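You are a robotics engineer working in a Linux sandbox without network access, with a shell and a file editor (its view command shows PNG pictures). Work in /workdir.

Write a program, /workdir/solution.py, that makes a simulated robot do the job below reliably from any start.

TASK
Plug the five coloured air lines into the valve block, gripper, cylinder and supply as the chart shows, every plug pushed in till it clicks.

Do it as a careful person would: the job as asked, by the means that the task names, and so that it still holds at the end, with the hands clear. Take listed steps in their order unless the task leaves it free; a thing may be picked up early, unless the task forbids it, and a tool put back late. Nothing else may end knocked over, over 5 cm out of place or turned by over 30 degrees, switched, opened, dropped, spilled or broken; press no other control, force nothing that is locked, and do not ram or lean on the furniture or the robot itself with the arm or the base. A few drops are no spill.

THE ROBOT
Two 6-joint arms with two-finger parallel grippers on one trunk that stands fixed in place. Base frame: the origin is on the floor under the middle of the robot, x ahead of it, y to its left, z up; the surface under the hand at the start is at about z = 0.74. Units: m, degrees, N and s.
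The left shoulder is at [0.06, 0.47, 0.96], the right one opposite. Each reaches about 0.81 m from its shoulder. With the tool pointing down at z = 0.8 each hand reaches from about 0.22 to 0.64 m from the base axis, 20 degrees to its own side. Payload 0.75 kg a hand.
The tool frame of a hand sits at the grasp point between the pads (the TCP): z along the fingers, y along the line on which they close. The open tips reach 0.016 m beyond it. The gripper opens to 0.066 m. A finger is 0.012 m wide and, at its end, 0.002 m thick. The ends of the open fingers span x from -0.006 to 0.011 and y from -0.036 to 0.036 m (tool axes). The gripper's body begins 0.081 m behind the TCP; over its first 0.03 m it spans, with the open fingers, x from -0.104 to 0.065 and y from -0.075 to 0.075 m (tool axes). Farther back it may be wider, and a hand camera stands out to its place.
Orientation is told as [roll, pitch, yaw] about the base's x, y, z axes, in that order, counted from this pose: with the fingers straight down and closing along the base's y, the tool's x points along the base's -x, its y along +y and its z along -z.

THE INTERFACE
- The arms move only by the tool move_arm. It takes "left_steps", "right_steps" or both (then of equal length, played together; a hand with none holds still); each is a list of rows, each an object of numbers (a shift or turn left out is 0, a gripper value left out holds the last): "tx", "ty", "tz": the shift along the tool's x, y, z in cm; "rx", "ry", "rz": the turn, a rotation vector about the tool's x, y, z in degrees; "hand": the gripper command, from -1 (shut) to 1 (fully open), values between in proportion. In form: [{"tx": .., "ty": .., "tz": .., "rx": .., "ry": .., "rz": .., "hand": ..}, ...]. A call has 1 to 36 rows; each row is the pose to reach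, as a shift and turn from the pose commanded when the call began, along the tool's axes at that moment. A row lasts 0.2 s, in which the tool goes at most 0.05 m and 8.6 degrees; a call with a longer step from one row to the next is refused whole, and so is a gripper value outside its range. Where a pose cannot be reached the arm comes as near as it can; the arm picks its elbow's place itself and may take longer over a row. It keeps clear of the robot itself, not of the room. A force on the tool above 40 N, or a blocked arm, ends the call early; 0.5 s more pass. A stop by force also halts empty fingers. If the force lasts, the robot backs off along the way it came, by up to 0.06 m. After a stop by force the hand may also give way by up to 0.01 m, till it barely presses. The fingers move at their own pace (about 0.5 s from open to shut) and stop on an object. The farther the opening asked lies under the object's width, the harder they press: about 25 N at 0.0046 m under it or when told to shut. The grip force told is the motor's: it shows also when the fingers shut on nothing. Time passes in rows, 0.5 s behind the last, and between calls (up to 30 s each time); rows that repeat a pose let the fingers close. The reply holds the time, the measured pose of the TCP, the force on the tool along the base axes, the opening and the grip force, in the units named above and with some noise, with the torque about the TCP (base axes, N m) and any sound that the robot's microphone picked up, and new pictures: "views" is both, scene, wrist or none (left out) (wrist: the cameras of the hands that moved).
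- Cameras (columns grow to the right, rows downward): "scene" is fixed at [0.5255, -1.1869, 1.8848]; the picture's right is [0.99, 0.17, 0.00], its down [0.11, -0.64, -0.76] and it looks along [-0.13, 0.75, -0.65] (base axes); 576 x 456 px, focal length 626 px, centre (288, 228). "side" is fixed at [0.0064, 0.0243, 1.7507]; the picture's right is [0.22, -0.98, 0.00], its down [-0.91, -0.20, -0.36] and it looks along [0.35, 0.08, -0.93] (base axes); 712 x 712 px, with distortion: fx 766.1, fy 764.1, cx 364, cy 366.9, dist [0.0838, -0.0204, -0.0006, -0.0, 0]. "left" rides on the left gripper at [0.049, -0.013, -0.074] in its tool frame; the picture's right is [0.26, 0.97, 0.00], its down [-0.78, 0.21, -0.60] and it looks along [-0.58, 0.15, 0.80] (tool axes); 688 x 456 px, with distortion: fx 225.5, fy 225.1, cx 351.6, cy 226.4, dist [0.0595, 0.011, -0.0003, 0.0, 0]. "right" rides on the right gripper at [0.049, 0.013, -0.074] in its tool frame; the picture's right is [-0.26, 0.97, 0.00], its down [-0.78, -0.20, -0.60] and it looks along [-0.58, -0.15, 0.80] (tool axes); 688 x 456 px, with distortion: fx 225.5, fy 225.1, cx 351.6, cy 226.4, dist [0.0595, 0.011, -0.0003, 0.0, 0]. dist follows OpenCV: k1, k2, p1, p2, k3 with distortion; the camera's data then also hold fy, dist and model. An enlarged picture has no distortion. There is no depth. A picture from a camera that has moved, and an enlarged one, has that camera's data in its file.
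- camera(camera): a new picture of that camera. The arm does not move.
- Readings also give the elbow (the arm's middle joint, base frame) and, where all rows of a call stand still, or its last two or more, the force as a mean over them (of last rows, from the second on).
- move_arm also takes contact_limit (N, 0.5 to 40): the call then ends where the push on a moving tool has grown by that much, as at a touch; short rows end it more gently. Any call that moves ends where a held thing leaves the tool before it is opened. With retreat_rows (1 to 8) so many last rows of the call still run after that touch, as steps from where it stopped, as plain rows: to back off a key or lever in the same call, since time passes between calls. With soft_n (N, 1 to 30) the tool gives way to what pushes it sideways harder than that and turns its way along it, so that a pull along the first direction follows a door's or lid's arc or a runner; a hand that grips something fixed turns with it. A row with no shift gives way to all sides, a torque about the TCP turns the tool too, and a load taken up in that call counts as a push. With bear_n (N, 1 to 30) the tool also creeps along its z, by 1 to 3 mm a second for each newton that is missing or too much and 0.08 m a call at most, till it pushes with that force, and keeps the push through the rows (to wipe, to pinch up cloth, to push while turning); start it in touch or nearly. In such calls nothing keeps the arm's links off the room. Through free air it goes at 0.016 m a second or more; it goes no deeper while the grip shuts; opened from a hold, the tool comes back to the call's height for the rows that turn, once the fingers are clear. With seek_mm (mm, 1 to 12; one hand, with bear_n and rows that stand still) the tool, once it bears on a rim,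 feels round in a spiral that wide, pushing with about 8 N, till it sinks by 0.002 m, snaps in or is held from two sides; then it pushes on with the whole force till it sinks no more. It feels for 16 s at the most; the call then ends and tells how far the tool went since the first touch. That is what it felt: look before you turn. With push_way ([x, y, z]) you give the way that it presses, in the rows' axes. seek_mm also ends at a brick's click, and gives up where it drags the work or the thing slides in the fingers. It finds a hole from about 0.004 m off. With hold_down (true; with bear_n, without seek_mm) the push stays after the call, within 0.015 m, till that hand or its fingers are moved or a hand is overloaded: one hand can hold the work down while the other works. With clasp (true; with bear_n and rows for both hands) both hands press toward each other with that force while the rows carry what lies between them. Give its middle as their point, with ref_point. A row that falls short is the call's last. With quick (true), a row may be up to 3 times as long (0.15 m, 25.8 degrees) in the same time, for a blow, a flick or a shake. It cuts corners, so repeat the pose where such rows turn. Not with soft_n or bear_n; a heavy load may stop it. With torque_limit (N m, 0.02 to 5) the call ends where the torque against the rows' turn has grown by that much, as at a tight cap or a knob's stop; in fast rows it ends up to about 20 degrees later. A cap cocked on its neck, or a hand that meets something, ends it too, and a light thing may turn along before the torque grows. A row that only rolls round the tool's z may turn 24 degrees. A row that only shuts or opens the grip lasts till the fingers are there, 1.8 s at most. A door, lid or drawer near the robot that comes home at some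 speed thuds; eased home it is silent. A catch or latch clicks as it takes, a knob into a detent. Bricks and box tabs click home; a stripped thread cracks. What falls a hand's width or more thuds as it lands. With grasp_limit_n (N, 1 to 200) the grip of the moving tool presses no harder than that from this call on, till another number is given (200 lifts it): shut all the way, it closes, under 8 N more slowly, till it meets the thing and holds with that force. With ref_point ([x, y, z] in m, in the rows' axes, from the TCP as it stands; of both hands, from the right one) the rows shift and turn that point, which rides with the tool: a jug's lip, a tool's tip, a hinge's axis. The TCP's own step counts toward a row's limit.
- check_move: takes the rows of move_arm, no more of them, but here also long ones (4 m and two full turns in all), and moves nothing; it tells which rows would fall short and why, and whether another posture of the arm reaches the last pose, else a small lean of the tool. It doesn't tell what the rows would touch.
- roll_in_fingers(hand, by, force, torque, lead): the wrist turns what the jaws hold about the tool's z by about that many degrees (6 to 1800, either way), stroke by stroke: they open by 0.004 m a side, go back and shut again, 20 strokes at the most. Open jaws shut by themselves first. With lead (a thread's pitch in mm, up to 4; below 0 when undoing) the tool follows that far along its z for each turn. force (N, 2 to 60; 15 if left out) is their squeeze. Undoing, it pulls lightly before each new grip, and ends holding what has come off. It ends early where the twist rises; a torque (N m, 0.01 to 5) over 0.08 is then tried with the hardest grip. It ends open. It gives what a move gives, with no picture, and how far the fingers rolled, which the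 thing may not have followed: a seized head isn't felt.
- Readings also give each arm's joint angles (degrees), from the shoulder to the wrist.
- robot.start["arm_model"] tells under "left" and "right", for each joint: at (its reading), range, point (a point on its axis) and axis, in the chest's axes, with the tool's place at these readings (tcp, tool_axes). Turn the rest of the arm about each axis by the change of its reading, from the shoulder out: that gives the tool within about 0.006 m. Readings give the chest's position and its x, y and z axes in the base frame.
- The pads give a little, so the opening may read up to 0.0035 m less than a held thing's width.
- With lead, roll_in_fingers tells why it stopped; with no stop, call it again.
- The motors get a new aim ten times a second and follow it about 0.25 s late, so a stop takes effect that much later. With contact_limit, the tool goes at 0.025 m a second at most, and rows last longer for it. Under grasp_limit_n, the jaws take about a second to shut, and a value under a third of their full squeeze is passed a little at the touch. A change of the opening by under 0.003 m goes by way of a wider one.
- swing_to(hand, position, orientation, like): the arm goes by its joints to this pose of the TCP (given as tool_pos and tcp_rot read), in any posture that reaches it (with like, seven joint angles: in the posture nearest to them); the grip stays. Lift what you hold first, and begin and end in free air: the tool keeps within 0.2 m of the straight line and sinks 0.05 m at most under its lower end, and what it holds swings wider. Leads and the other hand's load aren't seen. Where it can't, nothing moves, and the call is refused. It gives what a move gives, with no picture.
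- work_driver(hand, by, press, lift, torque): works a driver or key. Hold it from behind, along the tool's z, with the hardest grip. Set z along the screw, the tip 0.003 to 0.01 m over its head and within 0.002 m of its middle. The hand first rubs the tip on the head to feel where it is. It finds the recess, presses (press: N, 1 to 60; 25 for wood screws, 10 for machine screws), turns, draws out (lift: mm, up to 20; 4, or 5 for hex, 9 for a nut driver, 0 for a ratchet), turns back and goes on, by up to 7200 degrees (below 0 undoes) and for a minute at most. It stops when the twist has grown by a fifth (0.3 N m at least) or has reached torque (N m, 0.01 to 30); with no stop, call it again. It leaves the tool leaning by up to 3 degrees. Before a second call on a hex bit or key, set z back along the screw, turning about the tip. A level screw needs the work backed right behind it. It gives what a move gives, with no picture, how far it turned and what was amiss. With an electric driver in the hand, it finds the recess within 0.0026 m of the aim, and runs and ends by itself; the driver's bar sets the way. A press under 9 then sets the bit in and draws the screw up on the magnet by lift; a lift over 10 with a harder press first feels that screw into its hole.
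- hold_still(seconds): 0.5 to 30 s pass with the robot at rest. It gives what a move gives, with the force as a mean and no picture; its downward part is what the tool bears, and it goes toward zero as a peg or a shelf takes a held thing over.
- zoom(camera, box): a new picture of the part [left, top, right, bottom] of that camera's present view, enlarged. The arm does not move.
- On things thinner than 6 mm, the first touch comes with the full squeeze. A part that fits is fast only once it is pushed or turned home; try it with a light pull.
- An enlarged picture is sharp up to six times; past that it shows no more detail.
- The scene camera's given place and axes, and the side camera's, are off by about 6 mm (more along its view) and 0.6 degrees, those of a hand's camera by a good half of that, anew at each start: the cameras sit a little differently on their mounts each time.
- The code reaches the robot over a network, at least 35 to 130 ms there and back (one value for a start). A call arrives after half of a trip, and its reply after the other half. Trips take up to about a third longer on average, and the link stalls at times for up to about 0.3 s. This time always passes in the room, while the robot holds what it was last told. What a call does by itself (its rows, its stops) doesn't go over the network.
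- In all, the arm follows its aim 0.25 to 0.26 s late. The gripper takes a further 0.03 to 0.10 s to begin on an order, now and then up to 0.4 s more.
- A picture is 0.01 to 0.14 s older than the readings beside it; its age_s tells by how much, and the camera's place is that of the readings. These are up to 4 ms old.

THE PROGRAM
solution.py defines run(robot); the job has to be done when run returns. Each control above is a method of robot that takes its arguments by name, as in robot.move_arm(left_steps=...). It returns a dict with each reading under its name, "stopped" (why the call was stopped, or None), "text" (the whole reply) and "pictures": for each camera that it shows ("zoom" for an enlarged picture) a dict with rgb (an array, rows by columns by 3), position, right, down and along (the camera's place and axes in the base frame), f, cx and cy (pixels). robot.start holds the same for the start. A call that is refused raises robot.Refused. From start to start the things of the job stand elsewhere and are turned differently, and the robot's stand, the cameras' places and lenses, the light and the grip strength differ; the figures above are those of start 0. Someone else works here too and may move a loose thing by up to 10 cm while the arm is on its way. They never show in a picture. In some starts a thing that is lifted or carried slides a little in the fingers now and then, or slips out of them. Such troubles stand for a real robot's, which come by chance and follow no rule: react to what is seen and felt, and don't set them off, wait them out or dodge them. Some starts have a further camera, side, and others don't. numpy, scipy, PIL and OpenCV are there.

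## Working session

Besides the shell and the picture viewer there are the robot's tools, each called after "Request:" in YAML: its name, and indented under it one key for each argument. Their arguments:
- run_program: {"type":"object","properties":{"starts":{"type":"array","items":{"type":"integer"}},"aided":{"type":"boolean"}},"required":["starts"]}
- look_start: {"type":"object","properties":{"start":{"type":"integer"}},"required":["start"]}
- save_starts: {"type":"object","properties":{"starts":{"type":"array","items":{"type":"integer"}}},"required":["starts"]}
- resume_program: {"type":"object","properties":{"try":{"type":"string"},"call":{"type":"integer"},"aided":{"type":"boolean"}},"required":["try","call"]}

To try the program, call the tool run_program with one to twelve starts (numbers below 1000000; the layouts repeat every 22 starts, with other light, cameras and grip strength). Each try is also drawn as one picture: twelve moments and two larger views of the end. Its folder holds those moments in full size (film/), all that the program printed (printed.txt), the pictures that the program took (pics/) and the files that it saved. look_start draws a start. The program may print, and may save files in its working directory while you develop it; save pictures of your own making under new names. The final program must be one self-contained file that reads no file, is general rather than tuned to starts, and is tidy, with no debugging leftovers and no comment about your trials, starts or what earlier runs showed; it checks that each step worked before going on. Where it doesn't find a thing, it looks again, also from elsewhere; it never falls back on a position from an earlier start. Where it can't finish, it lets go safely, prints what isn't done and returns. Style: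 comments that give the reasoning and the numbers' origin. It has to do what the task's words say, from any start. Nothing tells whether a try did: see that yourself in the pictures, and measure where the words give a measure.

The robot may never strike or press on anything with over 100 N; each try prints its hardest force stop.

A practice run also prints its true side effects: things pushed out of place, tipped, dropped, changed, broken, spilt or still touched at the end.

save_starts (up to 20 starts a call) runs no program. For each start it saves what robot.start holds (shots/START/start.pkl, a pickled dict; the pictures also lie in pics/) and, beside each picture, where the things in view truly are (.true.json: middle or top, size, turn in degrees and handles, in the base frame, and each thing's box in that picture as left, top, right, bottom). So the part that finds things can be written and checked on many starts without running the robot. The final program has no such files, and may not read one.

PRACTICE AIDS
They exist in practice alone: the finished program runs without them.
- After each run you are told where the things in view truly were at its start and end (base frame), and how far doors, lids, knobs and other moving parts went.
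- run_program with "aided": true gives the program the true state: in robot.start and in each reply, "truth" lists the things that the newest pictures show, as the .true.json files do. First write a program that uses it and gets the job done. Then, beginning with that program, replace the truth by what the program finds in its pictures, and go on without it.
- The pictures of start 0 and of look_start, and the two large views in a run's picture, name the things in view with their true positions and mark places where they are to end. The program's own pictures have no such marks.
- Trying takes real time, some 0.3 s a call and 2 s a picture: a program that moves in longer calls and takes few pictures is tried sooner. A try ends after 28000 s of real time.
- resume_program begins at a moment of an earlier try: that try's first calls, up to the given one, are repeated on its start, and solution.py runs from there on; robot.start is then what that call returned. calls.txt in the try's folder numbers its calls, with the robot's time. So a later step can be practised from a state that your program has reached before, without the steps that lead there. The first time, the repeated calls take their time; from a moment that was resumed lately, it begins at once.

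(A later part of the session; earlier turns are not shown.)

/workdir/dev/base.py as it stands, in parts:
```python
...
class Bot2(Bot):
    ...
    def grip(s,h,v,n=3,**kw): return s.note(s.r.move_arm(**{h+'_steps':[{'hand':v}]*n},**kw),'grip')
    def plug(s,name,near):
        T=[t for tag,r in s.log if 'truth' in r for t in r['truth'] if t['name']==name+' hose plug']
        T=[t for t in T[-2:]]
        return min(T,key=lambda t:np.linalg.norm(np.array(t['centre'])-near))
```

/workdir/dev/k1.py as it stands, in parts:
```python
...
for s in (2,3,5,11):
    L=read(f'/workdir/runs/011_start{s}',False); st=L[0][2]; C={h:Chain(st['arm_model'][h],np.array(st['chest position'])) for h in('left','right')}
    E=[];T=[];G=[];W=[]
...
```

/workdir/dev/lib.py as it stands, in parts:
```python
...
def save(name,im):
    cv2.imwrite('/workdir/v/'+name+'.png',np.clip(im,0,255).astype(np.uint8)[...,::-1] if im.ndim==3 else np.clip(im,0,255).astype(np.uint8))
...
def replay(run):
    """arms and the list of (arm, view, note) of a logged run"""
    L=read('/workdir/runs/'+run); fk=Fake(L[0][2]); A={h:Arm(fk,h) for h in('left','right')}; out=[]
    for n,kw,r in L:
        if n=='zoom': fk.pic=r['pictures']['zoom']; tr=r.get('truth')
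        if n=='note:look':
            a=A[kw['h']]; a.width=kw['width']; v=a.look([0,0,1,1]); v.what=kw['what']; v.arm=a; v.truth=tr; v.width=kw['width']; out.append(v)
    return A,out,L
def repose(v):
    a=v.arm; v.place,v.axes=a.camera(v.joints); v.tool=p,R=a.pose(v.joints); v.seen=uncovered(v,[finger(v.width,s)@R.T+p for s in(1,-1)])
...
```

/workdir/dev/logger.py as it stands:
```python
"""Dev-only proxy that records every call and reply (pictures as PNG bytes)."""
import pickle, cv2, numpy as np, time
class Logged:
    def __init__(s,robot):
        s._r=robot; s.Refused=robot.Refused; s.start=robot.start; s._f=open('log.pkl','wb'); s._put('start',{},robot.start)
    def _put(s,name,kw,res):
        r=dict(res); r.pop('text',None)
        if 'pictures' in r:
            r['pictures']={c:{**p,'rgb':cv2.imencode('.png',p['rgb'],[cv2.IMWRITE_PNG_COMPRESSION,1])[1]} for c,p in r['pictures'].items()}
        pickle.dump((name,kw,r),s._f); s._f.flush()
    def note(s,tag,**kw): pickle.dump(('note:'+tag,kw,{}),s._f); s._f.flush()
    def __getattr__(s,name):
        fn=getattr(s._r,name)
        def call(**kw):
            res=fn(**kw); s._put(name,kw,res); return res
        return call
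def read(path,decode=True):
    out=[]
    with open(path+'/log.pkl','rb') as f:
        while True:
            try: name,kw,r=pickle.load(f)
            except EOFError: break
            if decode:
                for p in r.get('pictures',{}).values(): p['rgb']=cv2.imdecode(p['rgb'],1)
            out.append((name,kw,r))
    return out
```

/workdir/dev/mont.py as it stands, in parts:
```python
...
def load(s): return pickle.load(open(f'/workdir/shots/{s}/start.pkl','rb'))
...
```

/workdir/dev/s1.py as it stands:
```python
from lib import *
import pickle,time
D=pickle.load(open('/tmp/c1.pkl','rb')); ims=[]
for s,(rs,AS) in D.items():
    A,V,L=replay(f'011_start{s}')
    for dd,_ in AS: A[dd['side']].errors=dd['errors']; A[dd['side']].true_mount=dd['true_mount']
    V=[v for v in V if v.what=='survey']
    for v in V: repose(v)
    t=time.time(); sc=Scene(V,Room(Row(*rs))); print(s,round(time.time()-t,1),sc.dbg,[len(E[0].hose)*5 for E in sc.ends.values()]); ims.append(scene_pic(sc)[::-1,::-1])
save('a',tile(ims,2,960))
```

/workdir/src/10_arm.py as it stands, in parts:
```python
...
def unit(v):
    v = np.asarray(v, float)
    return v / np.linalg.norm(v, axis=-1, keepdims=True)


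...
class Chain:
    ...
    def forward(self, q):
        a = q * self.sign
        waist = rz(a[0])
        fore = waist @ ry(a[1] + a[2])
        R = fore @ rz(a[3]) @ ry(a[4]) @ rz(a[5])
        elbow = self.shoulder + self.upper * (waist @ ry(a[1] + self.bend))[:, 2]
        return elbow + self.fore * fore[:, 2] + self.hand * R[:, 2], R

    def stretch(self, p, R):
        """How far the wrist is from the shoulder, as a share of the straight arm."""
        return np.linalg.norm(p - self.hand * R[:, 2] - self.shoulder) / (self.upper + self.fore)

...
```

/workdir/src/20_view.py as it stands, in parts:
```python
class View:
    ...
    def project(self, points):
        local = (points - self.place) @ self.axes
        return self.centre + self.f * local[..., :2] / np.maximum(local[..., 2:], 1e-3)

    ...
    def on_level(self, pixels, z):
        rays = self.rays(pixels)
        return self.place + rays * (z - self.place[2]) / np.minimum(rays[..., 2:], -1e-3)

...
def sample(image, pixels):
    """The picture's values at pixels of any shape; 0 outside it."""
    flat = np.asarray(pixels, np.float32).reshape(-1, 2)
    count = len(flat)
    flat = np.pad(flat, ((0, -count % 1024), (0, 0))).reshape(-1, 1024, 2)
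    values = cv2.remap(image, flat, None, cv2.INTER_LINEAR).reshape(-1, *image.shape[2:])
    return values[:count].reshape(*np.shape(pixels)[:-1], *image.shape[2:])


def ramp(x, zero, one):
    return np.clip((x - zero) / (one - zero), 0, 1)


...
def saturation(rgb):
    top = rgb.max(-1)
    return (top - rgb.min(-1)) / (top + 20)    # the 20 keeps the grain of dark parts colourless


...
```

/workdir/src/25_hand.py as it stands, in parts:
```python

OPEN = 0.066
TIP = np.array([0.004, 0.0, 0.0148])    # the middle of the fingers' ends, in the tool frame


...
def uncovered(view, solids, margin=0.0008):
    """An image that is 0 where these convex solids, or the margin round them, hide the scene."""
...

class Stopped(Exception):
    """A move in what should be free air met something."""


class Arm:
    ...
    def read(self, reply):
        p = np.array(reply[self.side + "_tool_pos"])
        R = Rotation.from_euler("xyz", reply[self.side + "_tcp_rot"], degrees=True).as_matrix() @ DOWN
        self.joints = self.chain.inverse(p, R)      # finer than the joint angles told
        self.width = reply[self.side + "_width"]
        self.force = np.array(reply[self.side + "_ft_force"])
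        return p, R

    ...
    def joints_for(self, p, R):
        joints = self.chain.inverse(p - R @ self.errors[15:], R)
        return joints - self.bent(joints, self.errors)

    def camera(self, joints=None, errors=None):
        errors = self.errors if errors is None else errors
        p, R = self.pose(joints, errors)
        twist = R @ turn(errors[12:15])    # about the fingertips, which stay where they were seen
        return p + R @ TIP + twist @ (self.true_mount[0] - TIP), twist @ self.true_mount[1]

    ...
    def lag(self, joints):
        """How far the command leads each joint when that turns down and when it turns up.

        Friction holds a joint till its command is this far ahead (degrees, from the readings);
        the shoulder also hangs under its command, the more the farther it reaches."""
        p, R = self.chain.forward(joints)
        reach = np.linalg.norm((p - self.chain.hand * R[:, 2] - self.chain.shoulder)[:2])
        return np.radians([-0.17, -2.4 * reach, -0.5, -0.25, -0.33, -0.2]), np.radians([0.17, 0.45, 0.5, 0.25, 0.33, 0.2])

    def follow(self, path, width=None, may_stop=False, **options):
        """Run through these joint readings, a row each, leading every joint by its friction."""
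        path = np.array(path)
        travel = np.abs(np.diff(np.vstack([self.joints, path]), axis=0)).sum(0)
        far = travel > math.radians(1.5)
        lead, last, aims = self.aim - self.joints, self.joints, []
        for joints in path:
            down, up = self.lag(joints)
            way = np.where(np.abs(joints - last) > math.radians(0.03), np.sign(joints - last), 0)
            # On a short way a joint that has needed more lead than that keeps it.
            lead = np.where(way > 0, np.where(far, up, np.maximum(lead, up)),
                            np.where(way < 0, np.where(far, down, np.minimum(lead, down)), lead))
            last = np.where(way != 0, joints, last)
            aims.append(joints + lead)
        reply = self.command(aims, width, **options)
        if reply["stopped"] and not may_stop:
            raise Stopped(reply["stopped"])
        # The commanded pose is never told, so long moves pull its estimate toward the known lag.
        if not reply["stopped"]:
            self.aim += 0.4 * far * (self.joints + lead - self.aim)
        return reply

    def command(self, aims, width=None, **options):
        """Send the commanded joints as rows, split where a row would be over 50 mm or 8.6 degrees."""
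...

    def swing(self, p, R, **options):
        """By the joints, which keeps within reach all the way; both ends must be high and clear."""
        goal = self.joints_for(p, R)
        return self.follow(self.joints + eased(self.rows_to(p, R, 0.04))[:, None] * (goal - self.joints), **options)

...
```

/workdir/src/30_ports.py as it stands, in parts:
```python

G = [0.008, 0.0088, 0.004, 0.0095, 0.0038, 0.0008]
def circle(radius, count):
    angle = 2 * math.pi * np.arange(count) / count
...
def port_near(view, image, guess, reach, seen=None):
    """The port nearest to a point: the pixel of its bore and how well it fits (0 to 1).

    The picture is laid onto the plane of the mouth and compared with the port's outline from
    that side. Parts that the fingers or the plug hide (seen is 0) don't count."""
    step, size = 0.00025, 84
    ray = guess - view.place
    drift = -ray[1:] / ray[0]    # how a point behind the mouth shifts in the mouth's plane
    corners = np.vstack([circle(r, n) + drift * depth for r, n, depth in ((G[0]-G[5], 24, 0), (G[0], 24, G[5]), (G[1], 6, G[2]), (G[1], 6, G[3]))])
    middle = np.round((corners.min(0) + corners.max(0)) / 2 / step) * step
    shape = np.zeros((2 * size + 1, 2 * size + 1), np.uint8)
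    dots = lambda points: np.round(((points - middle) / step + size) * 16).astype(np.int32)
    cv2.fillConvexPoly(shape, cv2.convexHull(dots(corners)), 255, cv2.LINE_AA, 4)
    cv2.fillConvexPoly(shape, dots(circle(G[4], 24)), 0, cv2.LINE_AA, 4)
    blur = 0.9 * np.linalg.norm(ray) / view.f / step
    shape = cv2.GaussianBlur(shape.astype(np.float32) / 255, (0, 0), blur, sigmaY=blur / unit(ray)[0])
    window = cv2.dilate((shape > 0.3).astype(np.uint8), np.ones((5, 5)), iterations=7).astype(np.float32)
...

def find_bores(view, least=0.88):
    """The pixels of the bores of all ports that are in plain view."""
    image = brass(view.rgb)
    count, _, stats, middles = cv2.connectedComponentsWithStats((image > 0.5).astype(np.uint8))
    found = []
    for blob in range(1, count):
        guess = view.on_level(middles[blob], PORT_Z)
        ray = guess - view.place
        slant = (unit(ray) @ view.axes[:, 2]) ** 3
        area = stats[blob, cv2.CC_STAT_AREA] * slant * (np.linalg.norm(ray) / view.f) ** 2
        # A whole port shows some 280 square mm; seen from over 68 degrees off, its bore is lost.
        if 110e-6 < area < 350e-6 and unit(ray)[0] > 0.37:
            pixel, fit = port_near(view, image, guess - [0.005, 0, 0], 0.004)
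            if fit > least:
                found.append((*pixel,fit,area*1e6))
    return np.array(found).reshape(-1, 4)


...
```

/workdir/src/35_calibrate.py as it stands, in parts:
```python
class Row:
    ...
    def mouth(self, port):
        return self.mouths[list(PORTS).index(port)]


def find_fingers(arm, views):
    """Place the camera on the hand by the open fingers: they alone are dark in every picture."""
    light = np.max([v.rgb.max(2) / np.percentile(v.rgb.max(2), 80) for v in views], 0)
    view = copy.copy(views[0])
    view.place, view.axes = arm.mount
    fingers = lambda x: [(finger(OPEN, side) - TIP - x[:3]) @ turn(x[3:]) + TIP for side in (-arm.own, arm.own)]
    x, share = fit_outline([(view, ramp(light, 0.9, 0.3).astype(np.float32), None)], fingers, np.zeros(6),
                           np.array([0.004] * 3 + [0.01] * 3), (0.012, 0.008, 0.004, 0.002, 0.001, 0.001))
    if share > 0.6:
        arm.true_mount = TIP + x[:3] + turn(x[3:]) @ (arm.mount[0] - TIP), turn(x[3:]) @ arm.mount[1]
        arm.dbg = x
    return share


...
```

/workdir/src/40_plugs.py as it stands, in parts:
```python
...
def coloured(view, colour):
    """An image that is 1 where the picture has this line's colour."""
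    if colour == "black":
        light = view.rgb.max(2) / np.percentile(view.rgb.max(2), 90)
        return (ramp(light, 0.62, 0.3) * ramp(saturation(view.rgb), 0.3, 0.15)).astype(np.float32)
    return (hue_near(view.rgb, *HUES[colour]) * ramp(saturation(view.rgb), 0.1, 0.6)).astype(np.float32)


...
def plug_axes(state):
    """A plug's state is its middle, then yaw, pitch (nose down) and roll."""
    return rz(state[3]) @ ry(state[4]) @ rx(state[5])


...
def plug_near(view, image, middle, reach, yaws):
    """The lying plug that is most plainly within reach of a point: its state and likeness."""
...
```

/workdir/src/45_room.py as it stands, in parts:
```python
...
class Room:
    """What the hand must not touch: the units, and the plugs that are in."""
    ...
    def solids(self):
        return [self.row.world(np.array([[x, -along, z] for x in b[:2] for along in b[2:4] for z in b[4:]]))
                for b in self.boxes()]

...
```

View /workdir/v/a.png

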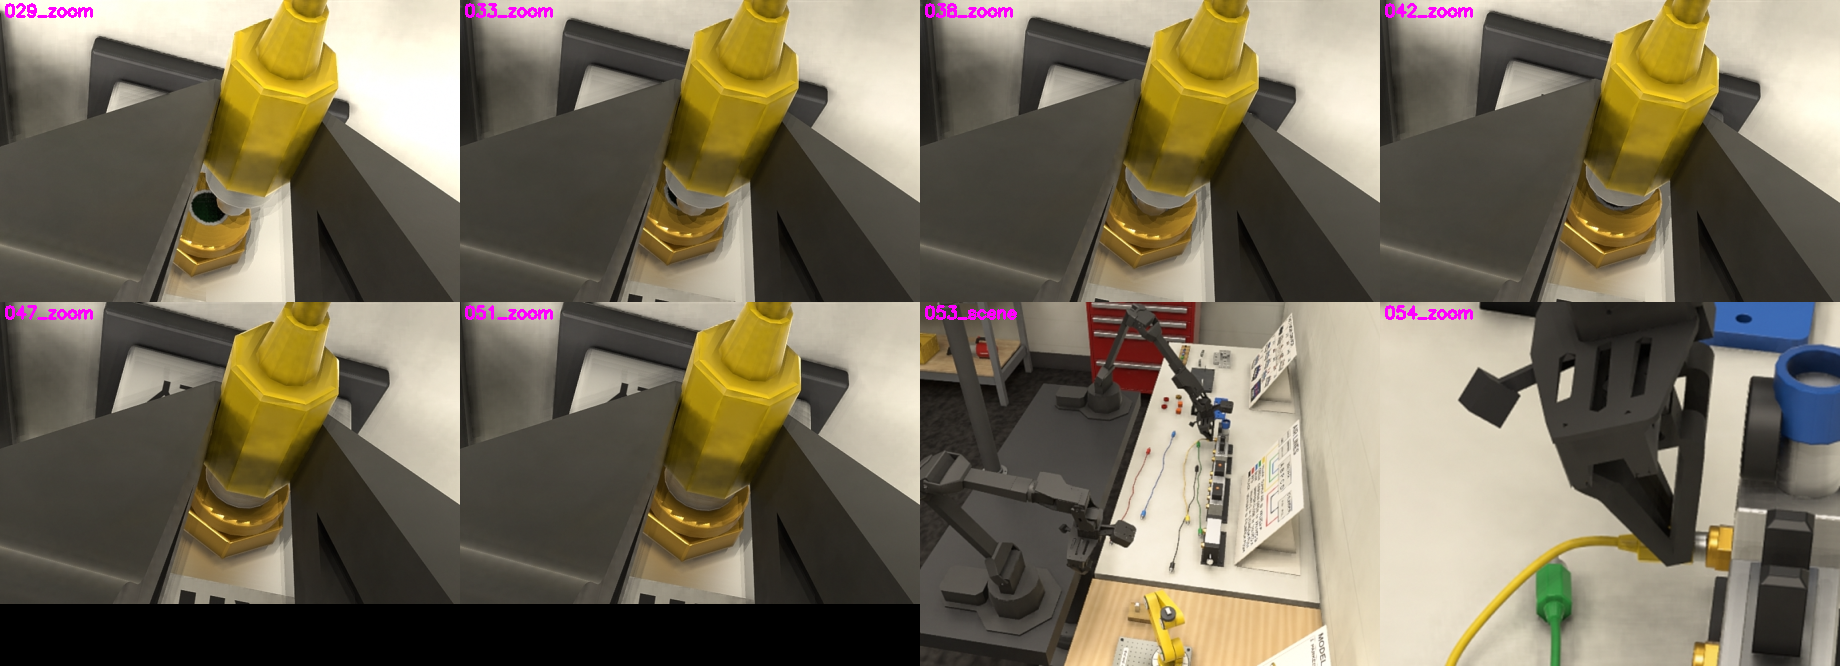

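```bash
cd /workdir && df -h . | tail -1 && mkdir -p bak/001 && cp src/* bak/001/ && python3 - <<'E'
import re
def sub(f,a,b):
    s=open(f).read(); assert a in s,(f,a); open(f,'w').write(s.replace(a,b))
f='src/30_ports.py'
sub(f,'''G = [0.008, 0.0088, 0.004, 0.0095, 0.0038, 0.0008]
''','''BORE = 0.0038       # radius of the dark middle of a port
# A port's brass from the mouth back, fitted to its outline: radius, corners round it, depth.
PORT_RINGS = (0.0072, 24, 0.0), (0.008, 24, 0.0008), (0.0088, 6, 0.004), (0.0088, 6, 0.0095)


''')
sub(f,"((G[0]-G[5], 24, 0), (G[0], 24, G[5]), (G[1], 6, G[2]), (G[1], 6, G[3]))","PORT_RINGS")
sub(f,"G[4]","BORE")
sub(f,"found.append((*pixel,fit,area*1e6))","found.append(pixel)")
sub(f,"reshape(-1, 4)","reshape(-1, 2)")
sub(f,"def find_bores(view, least=0.88):","def find_bores(view):")
sub(f,"fit > least","fit > 0.86")
sub('src/35_calibrate.py',"        arm.dbg = x\n","")
f='src/25_hand.py'
sub(f,'''class Stopped(Exception):
    """A move in what should be free air met something."""
''','''class Failed(Exception):
    """A step did not work; the text says how that showed."""
''')
sub(f,'raise Stopped(reply["stopped"])','raise Failed("the arm was stopped: " + reply["stopped"])')
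sub(f,'''    def camera(self, joints=None, errors=None):''','''    def reaches(self, p, R):
        """With a margin to the joints' ends, and to a straight arm or wrist, where they race."""
        joints, margin = self.joints_for(p, R), math.radians(5)
        return (self.chain.stretch(p, R) < 0.985 and joints[4] > 2 * margin
                and (joints > self.chain.range[:, 0] + margin).all() and (joints < self.chain.range[:, 1] - margin).all())

    def camera(self, joints=None, errors=None):''')
sub(f,"np.radians([-0.17, -2.4 * reach, -0.5, -0.25, -0.33, -0.2]), np.radians([0.17, 0.45, 0.5, 0.25, 0.33, 0.2])","np.radians([-0.15, -2.4 * reach, -0.5, -0.22, -0.3, -0.17]), np.radians([0.15, 0.45, 0.5, 0.22, 0.3, 0.17])")
sub(f,'''    def swing(self, p, R, **options):''','''    def grip(self, width):
        self.command([self.aim], width)

    def give(self, joints, force):
        """How far the joints yield when the fingertips push with this force."""
        tip = lambda joints: (lambda p, R: p + R @ TIP)(*self.chain.forward(joints))
        levers = np.array([tip(joints + step) - tip(joints) for step in 1e-4 * np.eye(6)]) / 1e-4
        return levers @ force / STIFFNESS

    def swing(self, p, R, **options):''')
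sub(f,'''OPEN = 0.066
''','''OPEN = 0.066
STIFFNESS = np.array([120, 600, 560, 50, 120, 25])    # N m per radian: the motors' torque over their lag
''')
sub('src/40_plugs.py','ramp(saturation(view.rgb), 0.1, 0.6))','ramp(saturation(view.rgb), 0.1, 0.45 if colour == "green" else 0.6))')
E
cat > src/50_scene.py <<'E'

CELL = 0.002
HOSE = 0.43         # from sleeve to sleeve
HOSE_Z = TABLE + 0.0025


class End:
    """One end of a line: in a port, lying (state), or out of sight (neither)."""

    def __init__(self, colour, place, state=None, port=None):
        self.colour, self.place, self.state, self.port = colour, np.array(place[:2]), state, port
        self.hose = self.other = None    # its hose from here on, a point every 5 mm, and the other end


class Scene:
    """The plugs and hoses on the table, from pictures taken high above it."""

    def __init__(self, views, room):
        self.views, self.room = views, room
        self.corner = room.row.origin[:2] + [-0.42, -0.84]
        cells = np.stack(np.mgrid[:240, :570], -1)
        self.grid = np.dstack([self.corner + CELL * cells, np.full(cells.shape[:2], HOSE_Z)])
        # Each cell is read in the picture that shows it from most nearly above, away from any border.
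        pixels, merits = [], []
        for view in views:
            view.seen = view.seen * uncovered(view, room.solids(), 0.0003)
            inside = cv2.distanceTransform(np.pad(view.seen, 1).astype(np.uint8), cv2.DIST_L2, 3)[1:-1, 1:-1]
            pixels.append(view.project(self.grid))
            merits.append(sample(ramp(inside, 0, 40) ** 0.5, pixels[-1]) * unit(view.place - self.grid)[..., 2])
        self.source, self.known = np.argmax(merits, 0), np.max(merits, 0) > 0.05
        laid = lambda images: np.choose(self.source, [sample(i, p) for i, p in zip(images, pixels)]) * self.known
        self.images = {colour: [coloured(view, colour) for view in views] for colour in LINES}
        self.maps = {colour: laid(images) for colour, images in self.images.items()}
        self.busy = np.maximum(np.max(list(self.maps.values()), 0), ~self.known)
        bare = (self.busy < 0.4) & (laid([saturation(view.rgb) for view in views]) < 0.2)
        # The table is the outline of the largest bare patch; the dark beyond it is no black line.
        patches = ndimage.label(ndimage.binary_dilation(ndimage.binary_erosion(bare, iterations=2), iterations=5))[0]
        largest = bare & (patches == np.bincount(patches.ravel(), bare.ravel() * (patches.ravel() > 0)).argmax())
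        self.table = cv2.fillConvexPoly(np.zeros(bare.shape, np.uint8), cv2.convexHull(cv2.findNonZero(largest.astype(np.uint8))), 1)
        self.maps["black"] *= ndimage.binary_erosion(self.table)
        self.space = ndimage.distance_transform_edt(bare * self.table) * CELL    # to whatever is not bare table
        self.ends = {colour: self.find_line(colour) for colour in LINES}

    def cell(self, points):
        cells = np.round((np.asarray(points)[..., :2] - self.corner) / CELL).astype(int)
        return tuple(np.moveaxis(np.clip(cells, 0, np.array(self.known.shape) - 1), -1, 0))

    def find_plugs(self, colour):
        """Lying plugs of a colour, the plainest first. They are where the colour is thickest."""
        thick = ndimage.gaussian_filter(self.maps[colour], 0.005 / CELL)
        thick[ndimage.uniform_filter(self.maps[colour], 25) > 0.4] = 0    # too large for a plug
        peaks = np.argwhere((thick == ndimage.maximum_filter(thick, 9)) & (thick > 0.42))
        found = []
        for cell in sorted(map(tuple, peaks), key=lambda cell: -thick[cell])[:12]:
            k = self.source[cell]
            found.append(plug_near(self.views[k], self.images[colour][k], self.grid[cell], 0.008, np.radians(np.arange(0, 360, 15))))
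        plugs = []
        for state, likeness in sorted(found, key=lambda plug: -plug[1]):
            if likeness > 0.55 and all(np.linalg.norm(state[:2] - other[:2]) > 0.012 for other in plugs):
                plugs.append(state)
        return plugs

    def find_line(self, colour):
        """The two ends of a line, or none if neither shows."""
        # The hose is the cheapest way along the colour: about 1.5 a cell, 8 where something
        # else may cover it, and 33 over bare table.
        strength = ndimage.gaussian_filter(self.maps[colour], 0.8) * (ndimage.uniform_filter(self.maps[colour], 13) < 0.6)
        cost = (1 / (0.03 + np.maximum(strength ** 2, 0.1 * self.busy))).ravel()
        index = np.arange(cost.size).reshape(strength.shape)
        steps = [(index[:-1], index[1:], 1), (index[:, :-1], index[:, 1:], 1),
                 (index[:-1, :-1], index[1:, 1:], 1.414), (index[:-1, 1:], index[1:, :-1], 1.414)]
        a, b = (np.concatenate([step[k].ravel() for step in steps]) for k in (0, 1))
        length = np.concatenate([np.full(step[0].size, step[2]) for step in steps])
        graph = sparse.csr_matrix((length * (cost[a] + cost[b]) / 2, (a, b)), (cost.size,) * 2)
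        places, plain = self.grid.reshape(-1, 3)[:, :2], strength.ravel() > 0.55

        row = self.room.row
        ends = [End(colour, row.mouth(port) - 0.036 * row.axes[:, 0], port=port)
                for port in LINES[colour] if port in self.room.seated]
        for state in self.find_plugs(colour) if len(ends) < 2 else []:
            end = End(colour, state, state)
            near = dijkstra(graph, directed=False, indices=index[self.tail(end)], limit=400) < 400
            # Other small parts on the table have the same colours, but no hose.
            if len(ends) < 2 and (np.linalg.norm(places[near & plain] - end.place, axis=1) > 0.09).any():
                ends.append(end)
        if not ends:
            return ends
        total, before = dijkstra(graph, directed=False, indices=index[self.tail(ends[0])], return_predecessors=True)
        if len(ends) == 2:
            way = [index[self.tail(ends[1])]]
        else:
            way = [np.where(plain & (total < 3 * HOSE / CELL), total, 0).argmax()]
            ends.append(End(colour, places[way[0]]))
        while before[way[-1]] >= 0:
            way.append(before[way[-1]])
        points = ndimage.gaussian_filter1d(places[way[::-1]], 1.5, axis=0, mode="nearest")
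        walked = np.append(0, np.cumsum(np.linalg.norm(np.diff(points, axis=0), axis=1)))
        hose = np.column_stack([np.interp(np.arange(0, walked[-1] + 0.002, 0.005), walked, points[:, k]) for k in (0, 1)])
        hose = np.column_stack([hose, np.full(len(hose), HOSE_Z)])
        ends[0].hose, ends[0].other, ends[1].hose, ends[1].other = hose, ends[1], hose[::-1], ends[0]
        return ends

    def tail(self, end):
        """The cell in which the hose is seen to leave an end."""
        if end.state is not None:
            return self.cell(end.state[:3] - 0.024 * plug_axes(end.state)[:, 0])
        raised = np.append(end.place, PORT_Z)
        view = self.views[self.source[self.cell(raised - [0.02, 0, 0])]]
        return self.cell(view.on_level(view.project(raised - [0.006, 0, 0]), HOSE_Z))

    def clutter(self, end, beyond):
        """Balls (x, y, z, radius) along all that lies about, but this end and so many points of its hose."""
        balls = [np.zeros((0, 4))]
        for first, second in filter(None, self.ends.values()):
            hose = end.hose[beyond:] if first.colour == end.colour else first.hose
            balls.append(np.column_stack([hose, np.full(len(hose), 0.0025)]))
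            for other in (first, second):
                if other is not end and other.state is not None:
                    balls.append([[*(other.state[:3] + x * plug_axes(other.state)[:, 0]), radius]
                                  for x, radius in ((-0.019, 0.004), (-0.009, 0.007), (-0.003, 0.007), (0.004, 0.007), (0.018, 0.004))])
        return np.vstack(balls)
E
sed -i 's/,sc.dbg,/,/' dev/s1.py && python3 dev/s1.py
```

```text
/dev/vda        252G  2.4G   79G   3% /
2 1.3 [435, 435, 435, 430, 435]
3 1.3 [430, 430, 430, 425, 430]
5 1.2 [430, 110, 435, 435, 435]
11 1.5 [435, 435, 435, 435, 435]
```

View /workdir/v/a.png

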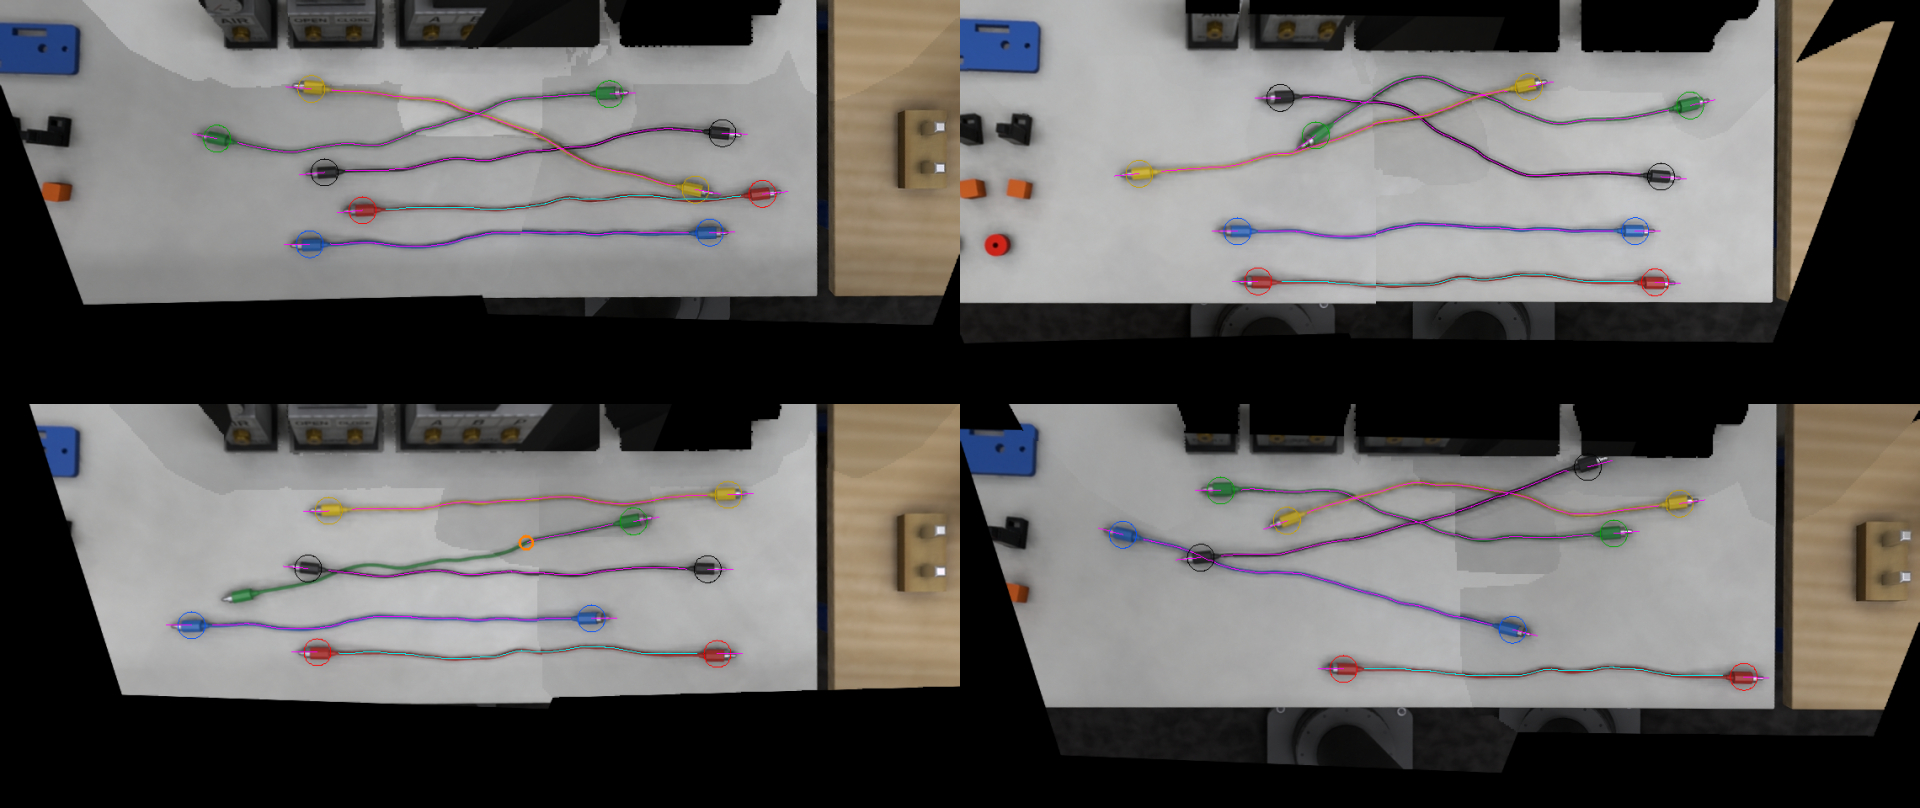

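```bash
cd /workdir && cat > dev/s2.py <<'E'
from lib import *
import pickle,time
D=pickle.load(open('/tmp/c1.pkl','rb')); ims=[]
for s,(rs,AS) in D.items():
    A,V,L=replay(f'011_start{s}')
    for dd,_ in AS: A[dd['side']].errors=dd['errors']; A[dd['side']].true_mount=dd['true_mount']
    V=[v for v in V if v.what=='survey']
    for v in V: repose(v)
    sc=Scene(V,Room(Row(*rs)))
    for c,E in sc.ends.items():
        st=ndimage.gaussian_filter(sc.maps[c],0.8); cells=sc.cell(E[0].hose); src=sc.source[cells]//2
        out=[]
        for k in(0,1):
            ridge=(st==ndimage.maximum_filter1d(st,7,0))&(sc.source//2==k)&(sc.table>0)&(st>0.1)
            px=np.array([sample(sc.views[sc.source[sc.cell(p)]].rgb,sc.views[sc.source[sc.cell(p)]].project(p[None]))[0] for p in E[0].hose[src==k]]).reshape(-1,3)
            out+=[np.percentile(st[ridge],[50,80]) if ridge.any() else None, np.median(px,0).round() if len(px) else None]
        print(s,c,*out)
    if s==5: save('a',np.vstack([sc.maps['green'],sc.maps['black']])*255)
E
python3 dev/s2.py
```

```text
2 yellow [0.69 0.73] [189. 166.  65.] [0.75 0.81] [165. 144.  49.]
2 green [0.58 0.65] [ 59. 110.  69.] [0.72 0.98] [ 57. 118.  72.]
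2 blue [1. 1.] [ 54.  91. 148.] [0.69 0.72] [ 50.  88. 147.]
2 red [0.55 0.6 ] [142.  63.  62.] [0.67 0.7 ] [140.  53.  50.]
2 black [0.61 0.97] [51. 50. 51.] [0.65 0.72] [47. 47. 48.]
3 yellow [0.65 0.67] [187. 166.  69.] [0.78 0.84] [181. 160.  58.]
3 green [0.69 0.96] [ 57. 126.  72.] [0.66 0.71] [ 66. 126.  78.]
3 blue [1. 1.] [ 71. 107. 169.] [0.69 0.72] [ 60. 104. 169.]
3 red [0.6 1. ] [162.  68.  67.] [0.69 0.72] [166.  63.  60.]
3 black [0.6  0.98] [53. 54. 55.] [0.67 0.73] [56. 56. 57.]
5 yellow [0.62 0.65] [174. 153.  65.] [0.68 0.7 ] [162. 143.  54.]
5 green [0.5  0.57] [ 60. 121.  74.] [0.63 0.75] [ 55. 112.  68.]
5 blue [0.61 1.  ] [ 61. 100. 163.] [0.64 0.94] [ 54.  95. 158.]
5 red [0.58 0.62] [154.  62.  60.] [0.64 0.67] [142.  53.  49.]
5 black [0.58 0.69] [57. 56. 59.] [0.61 0.67] [48. 46. 47.]
11 yellow [0.61 0.68] [173. 153.  73.] [0.7  0.73] [160. 141.  54.]
11 green [0.51 0.6 ] [ 59. 108.  69.] [0.68 0.7 ] [ 50. 107.  63.]
11 blue [1. 1.] [ 59.  89. 140.] [0.7  0.96] [ 47.  86. 145.]
11 red [0.54 0.83] [141.  59.  58.] [0.66 0.69] [142.  51.  49.]
11 black [0.63 0.71] [52. 52. 54.] [0.57 0.78] [46. 46. 48.]
```

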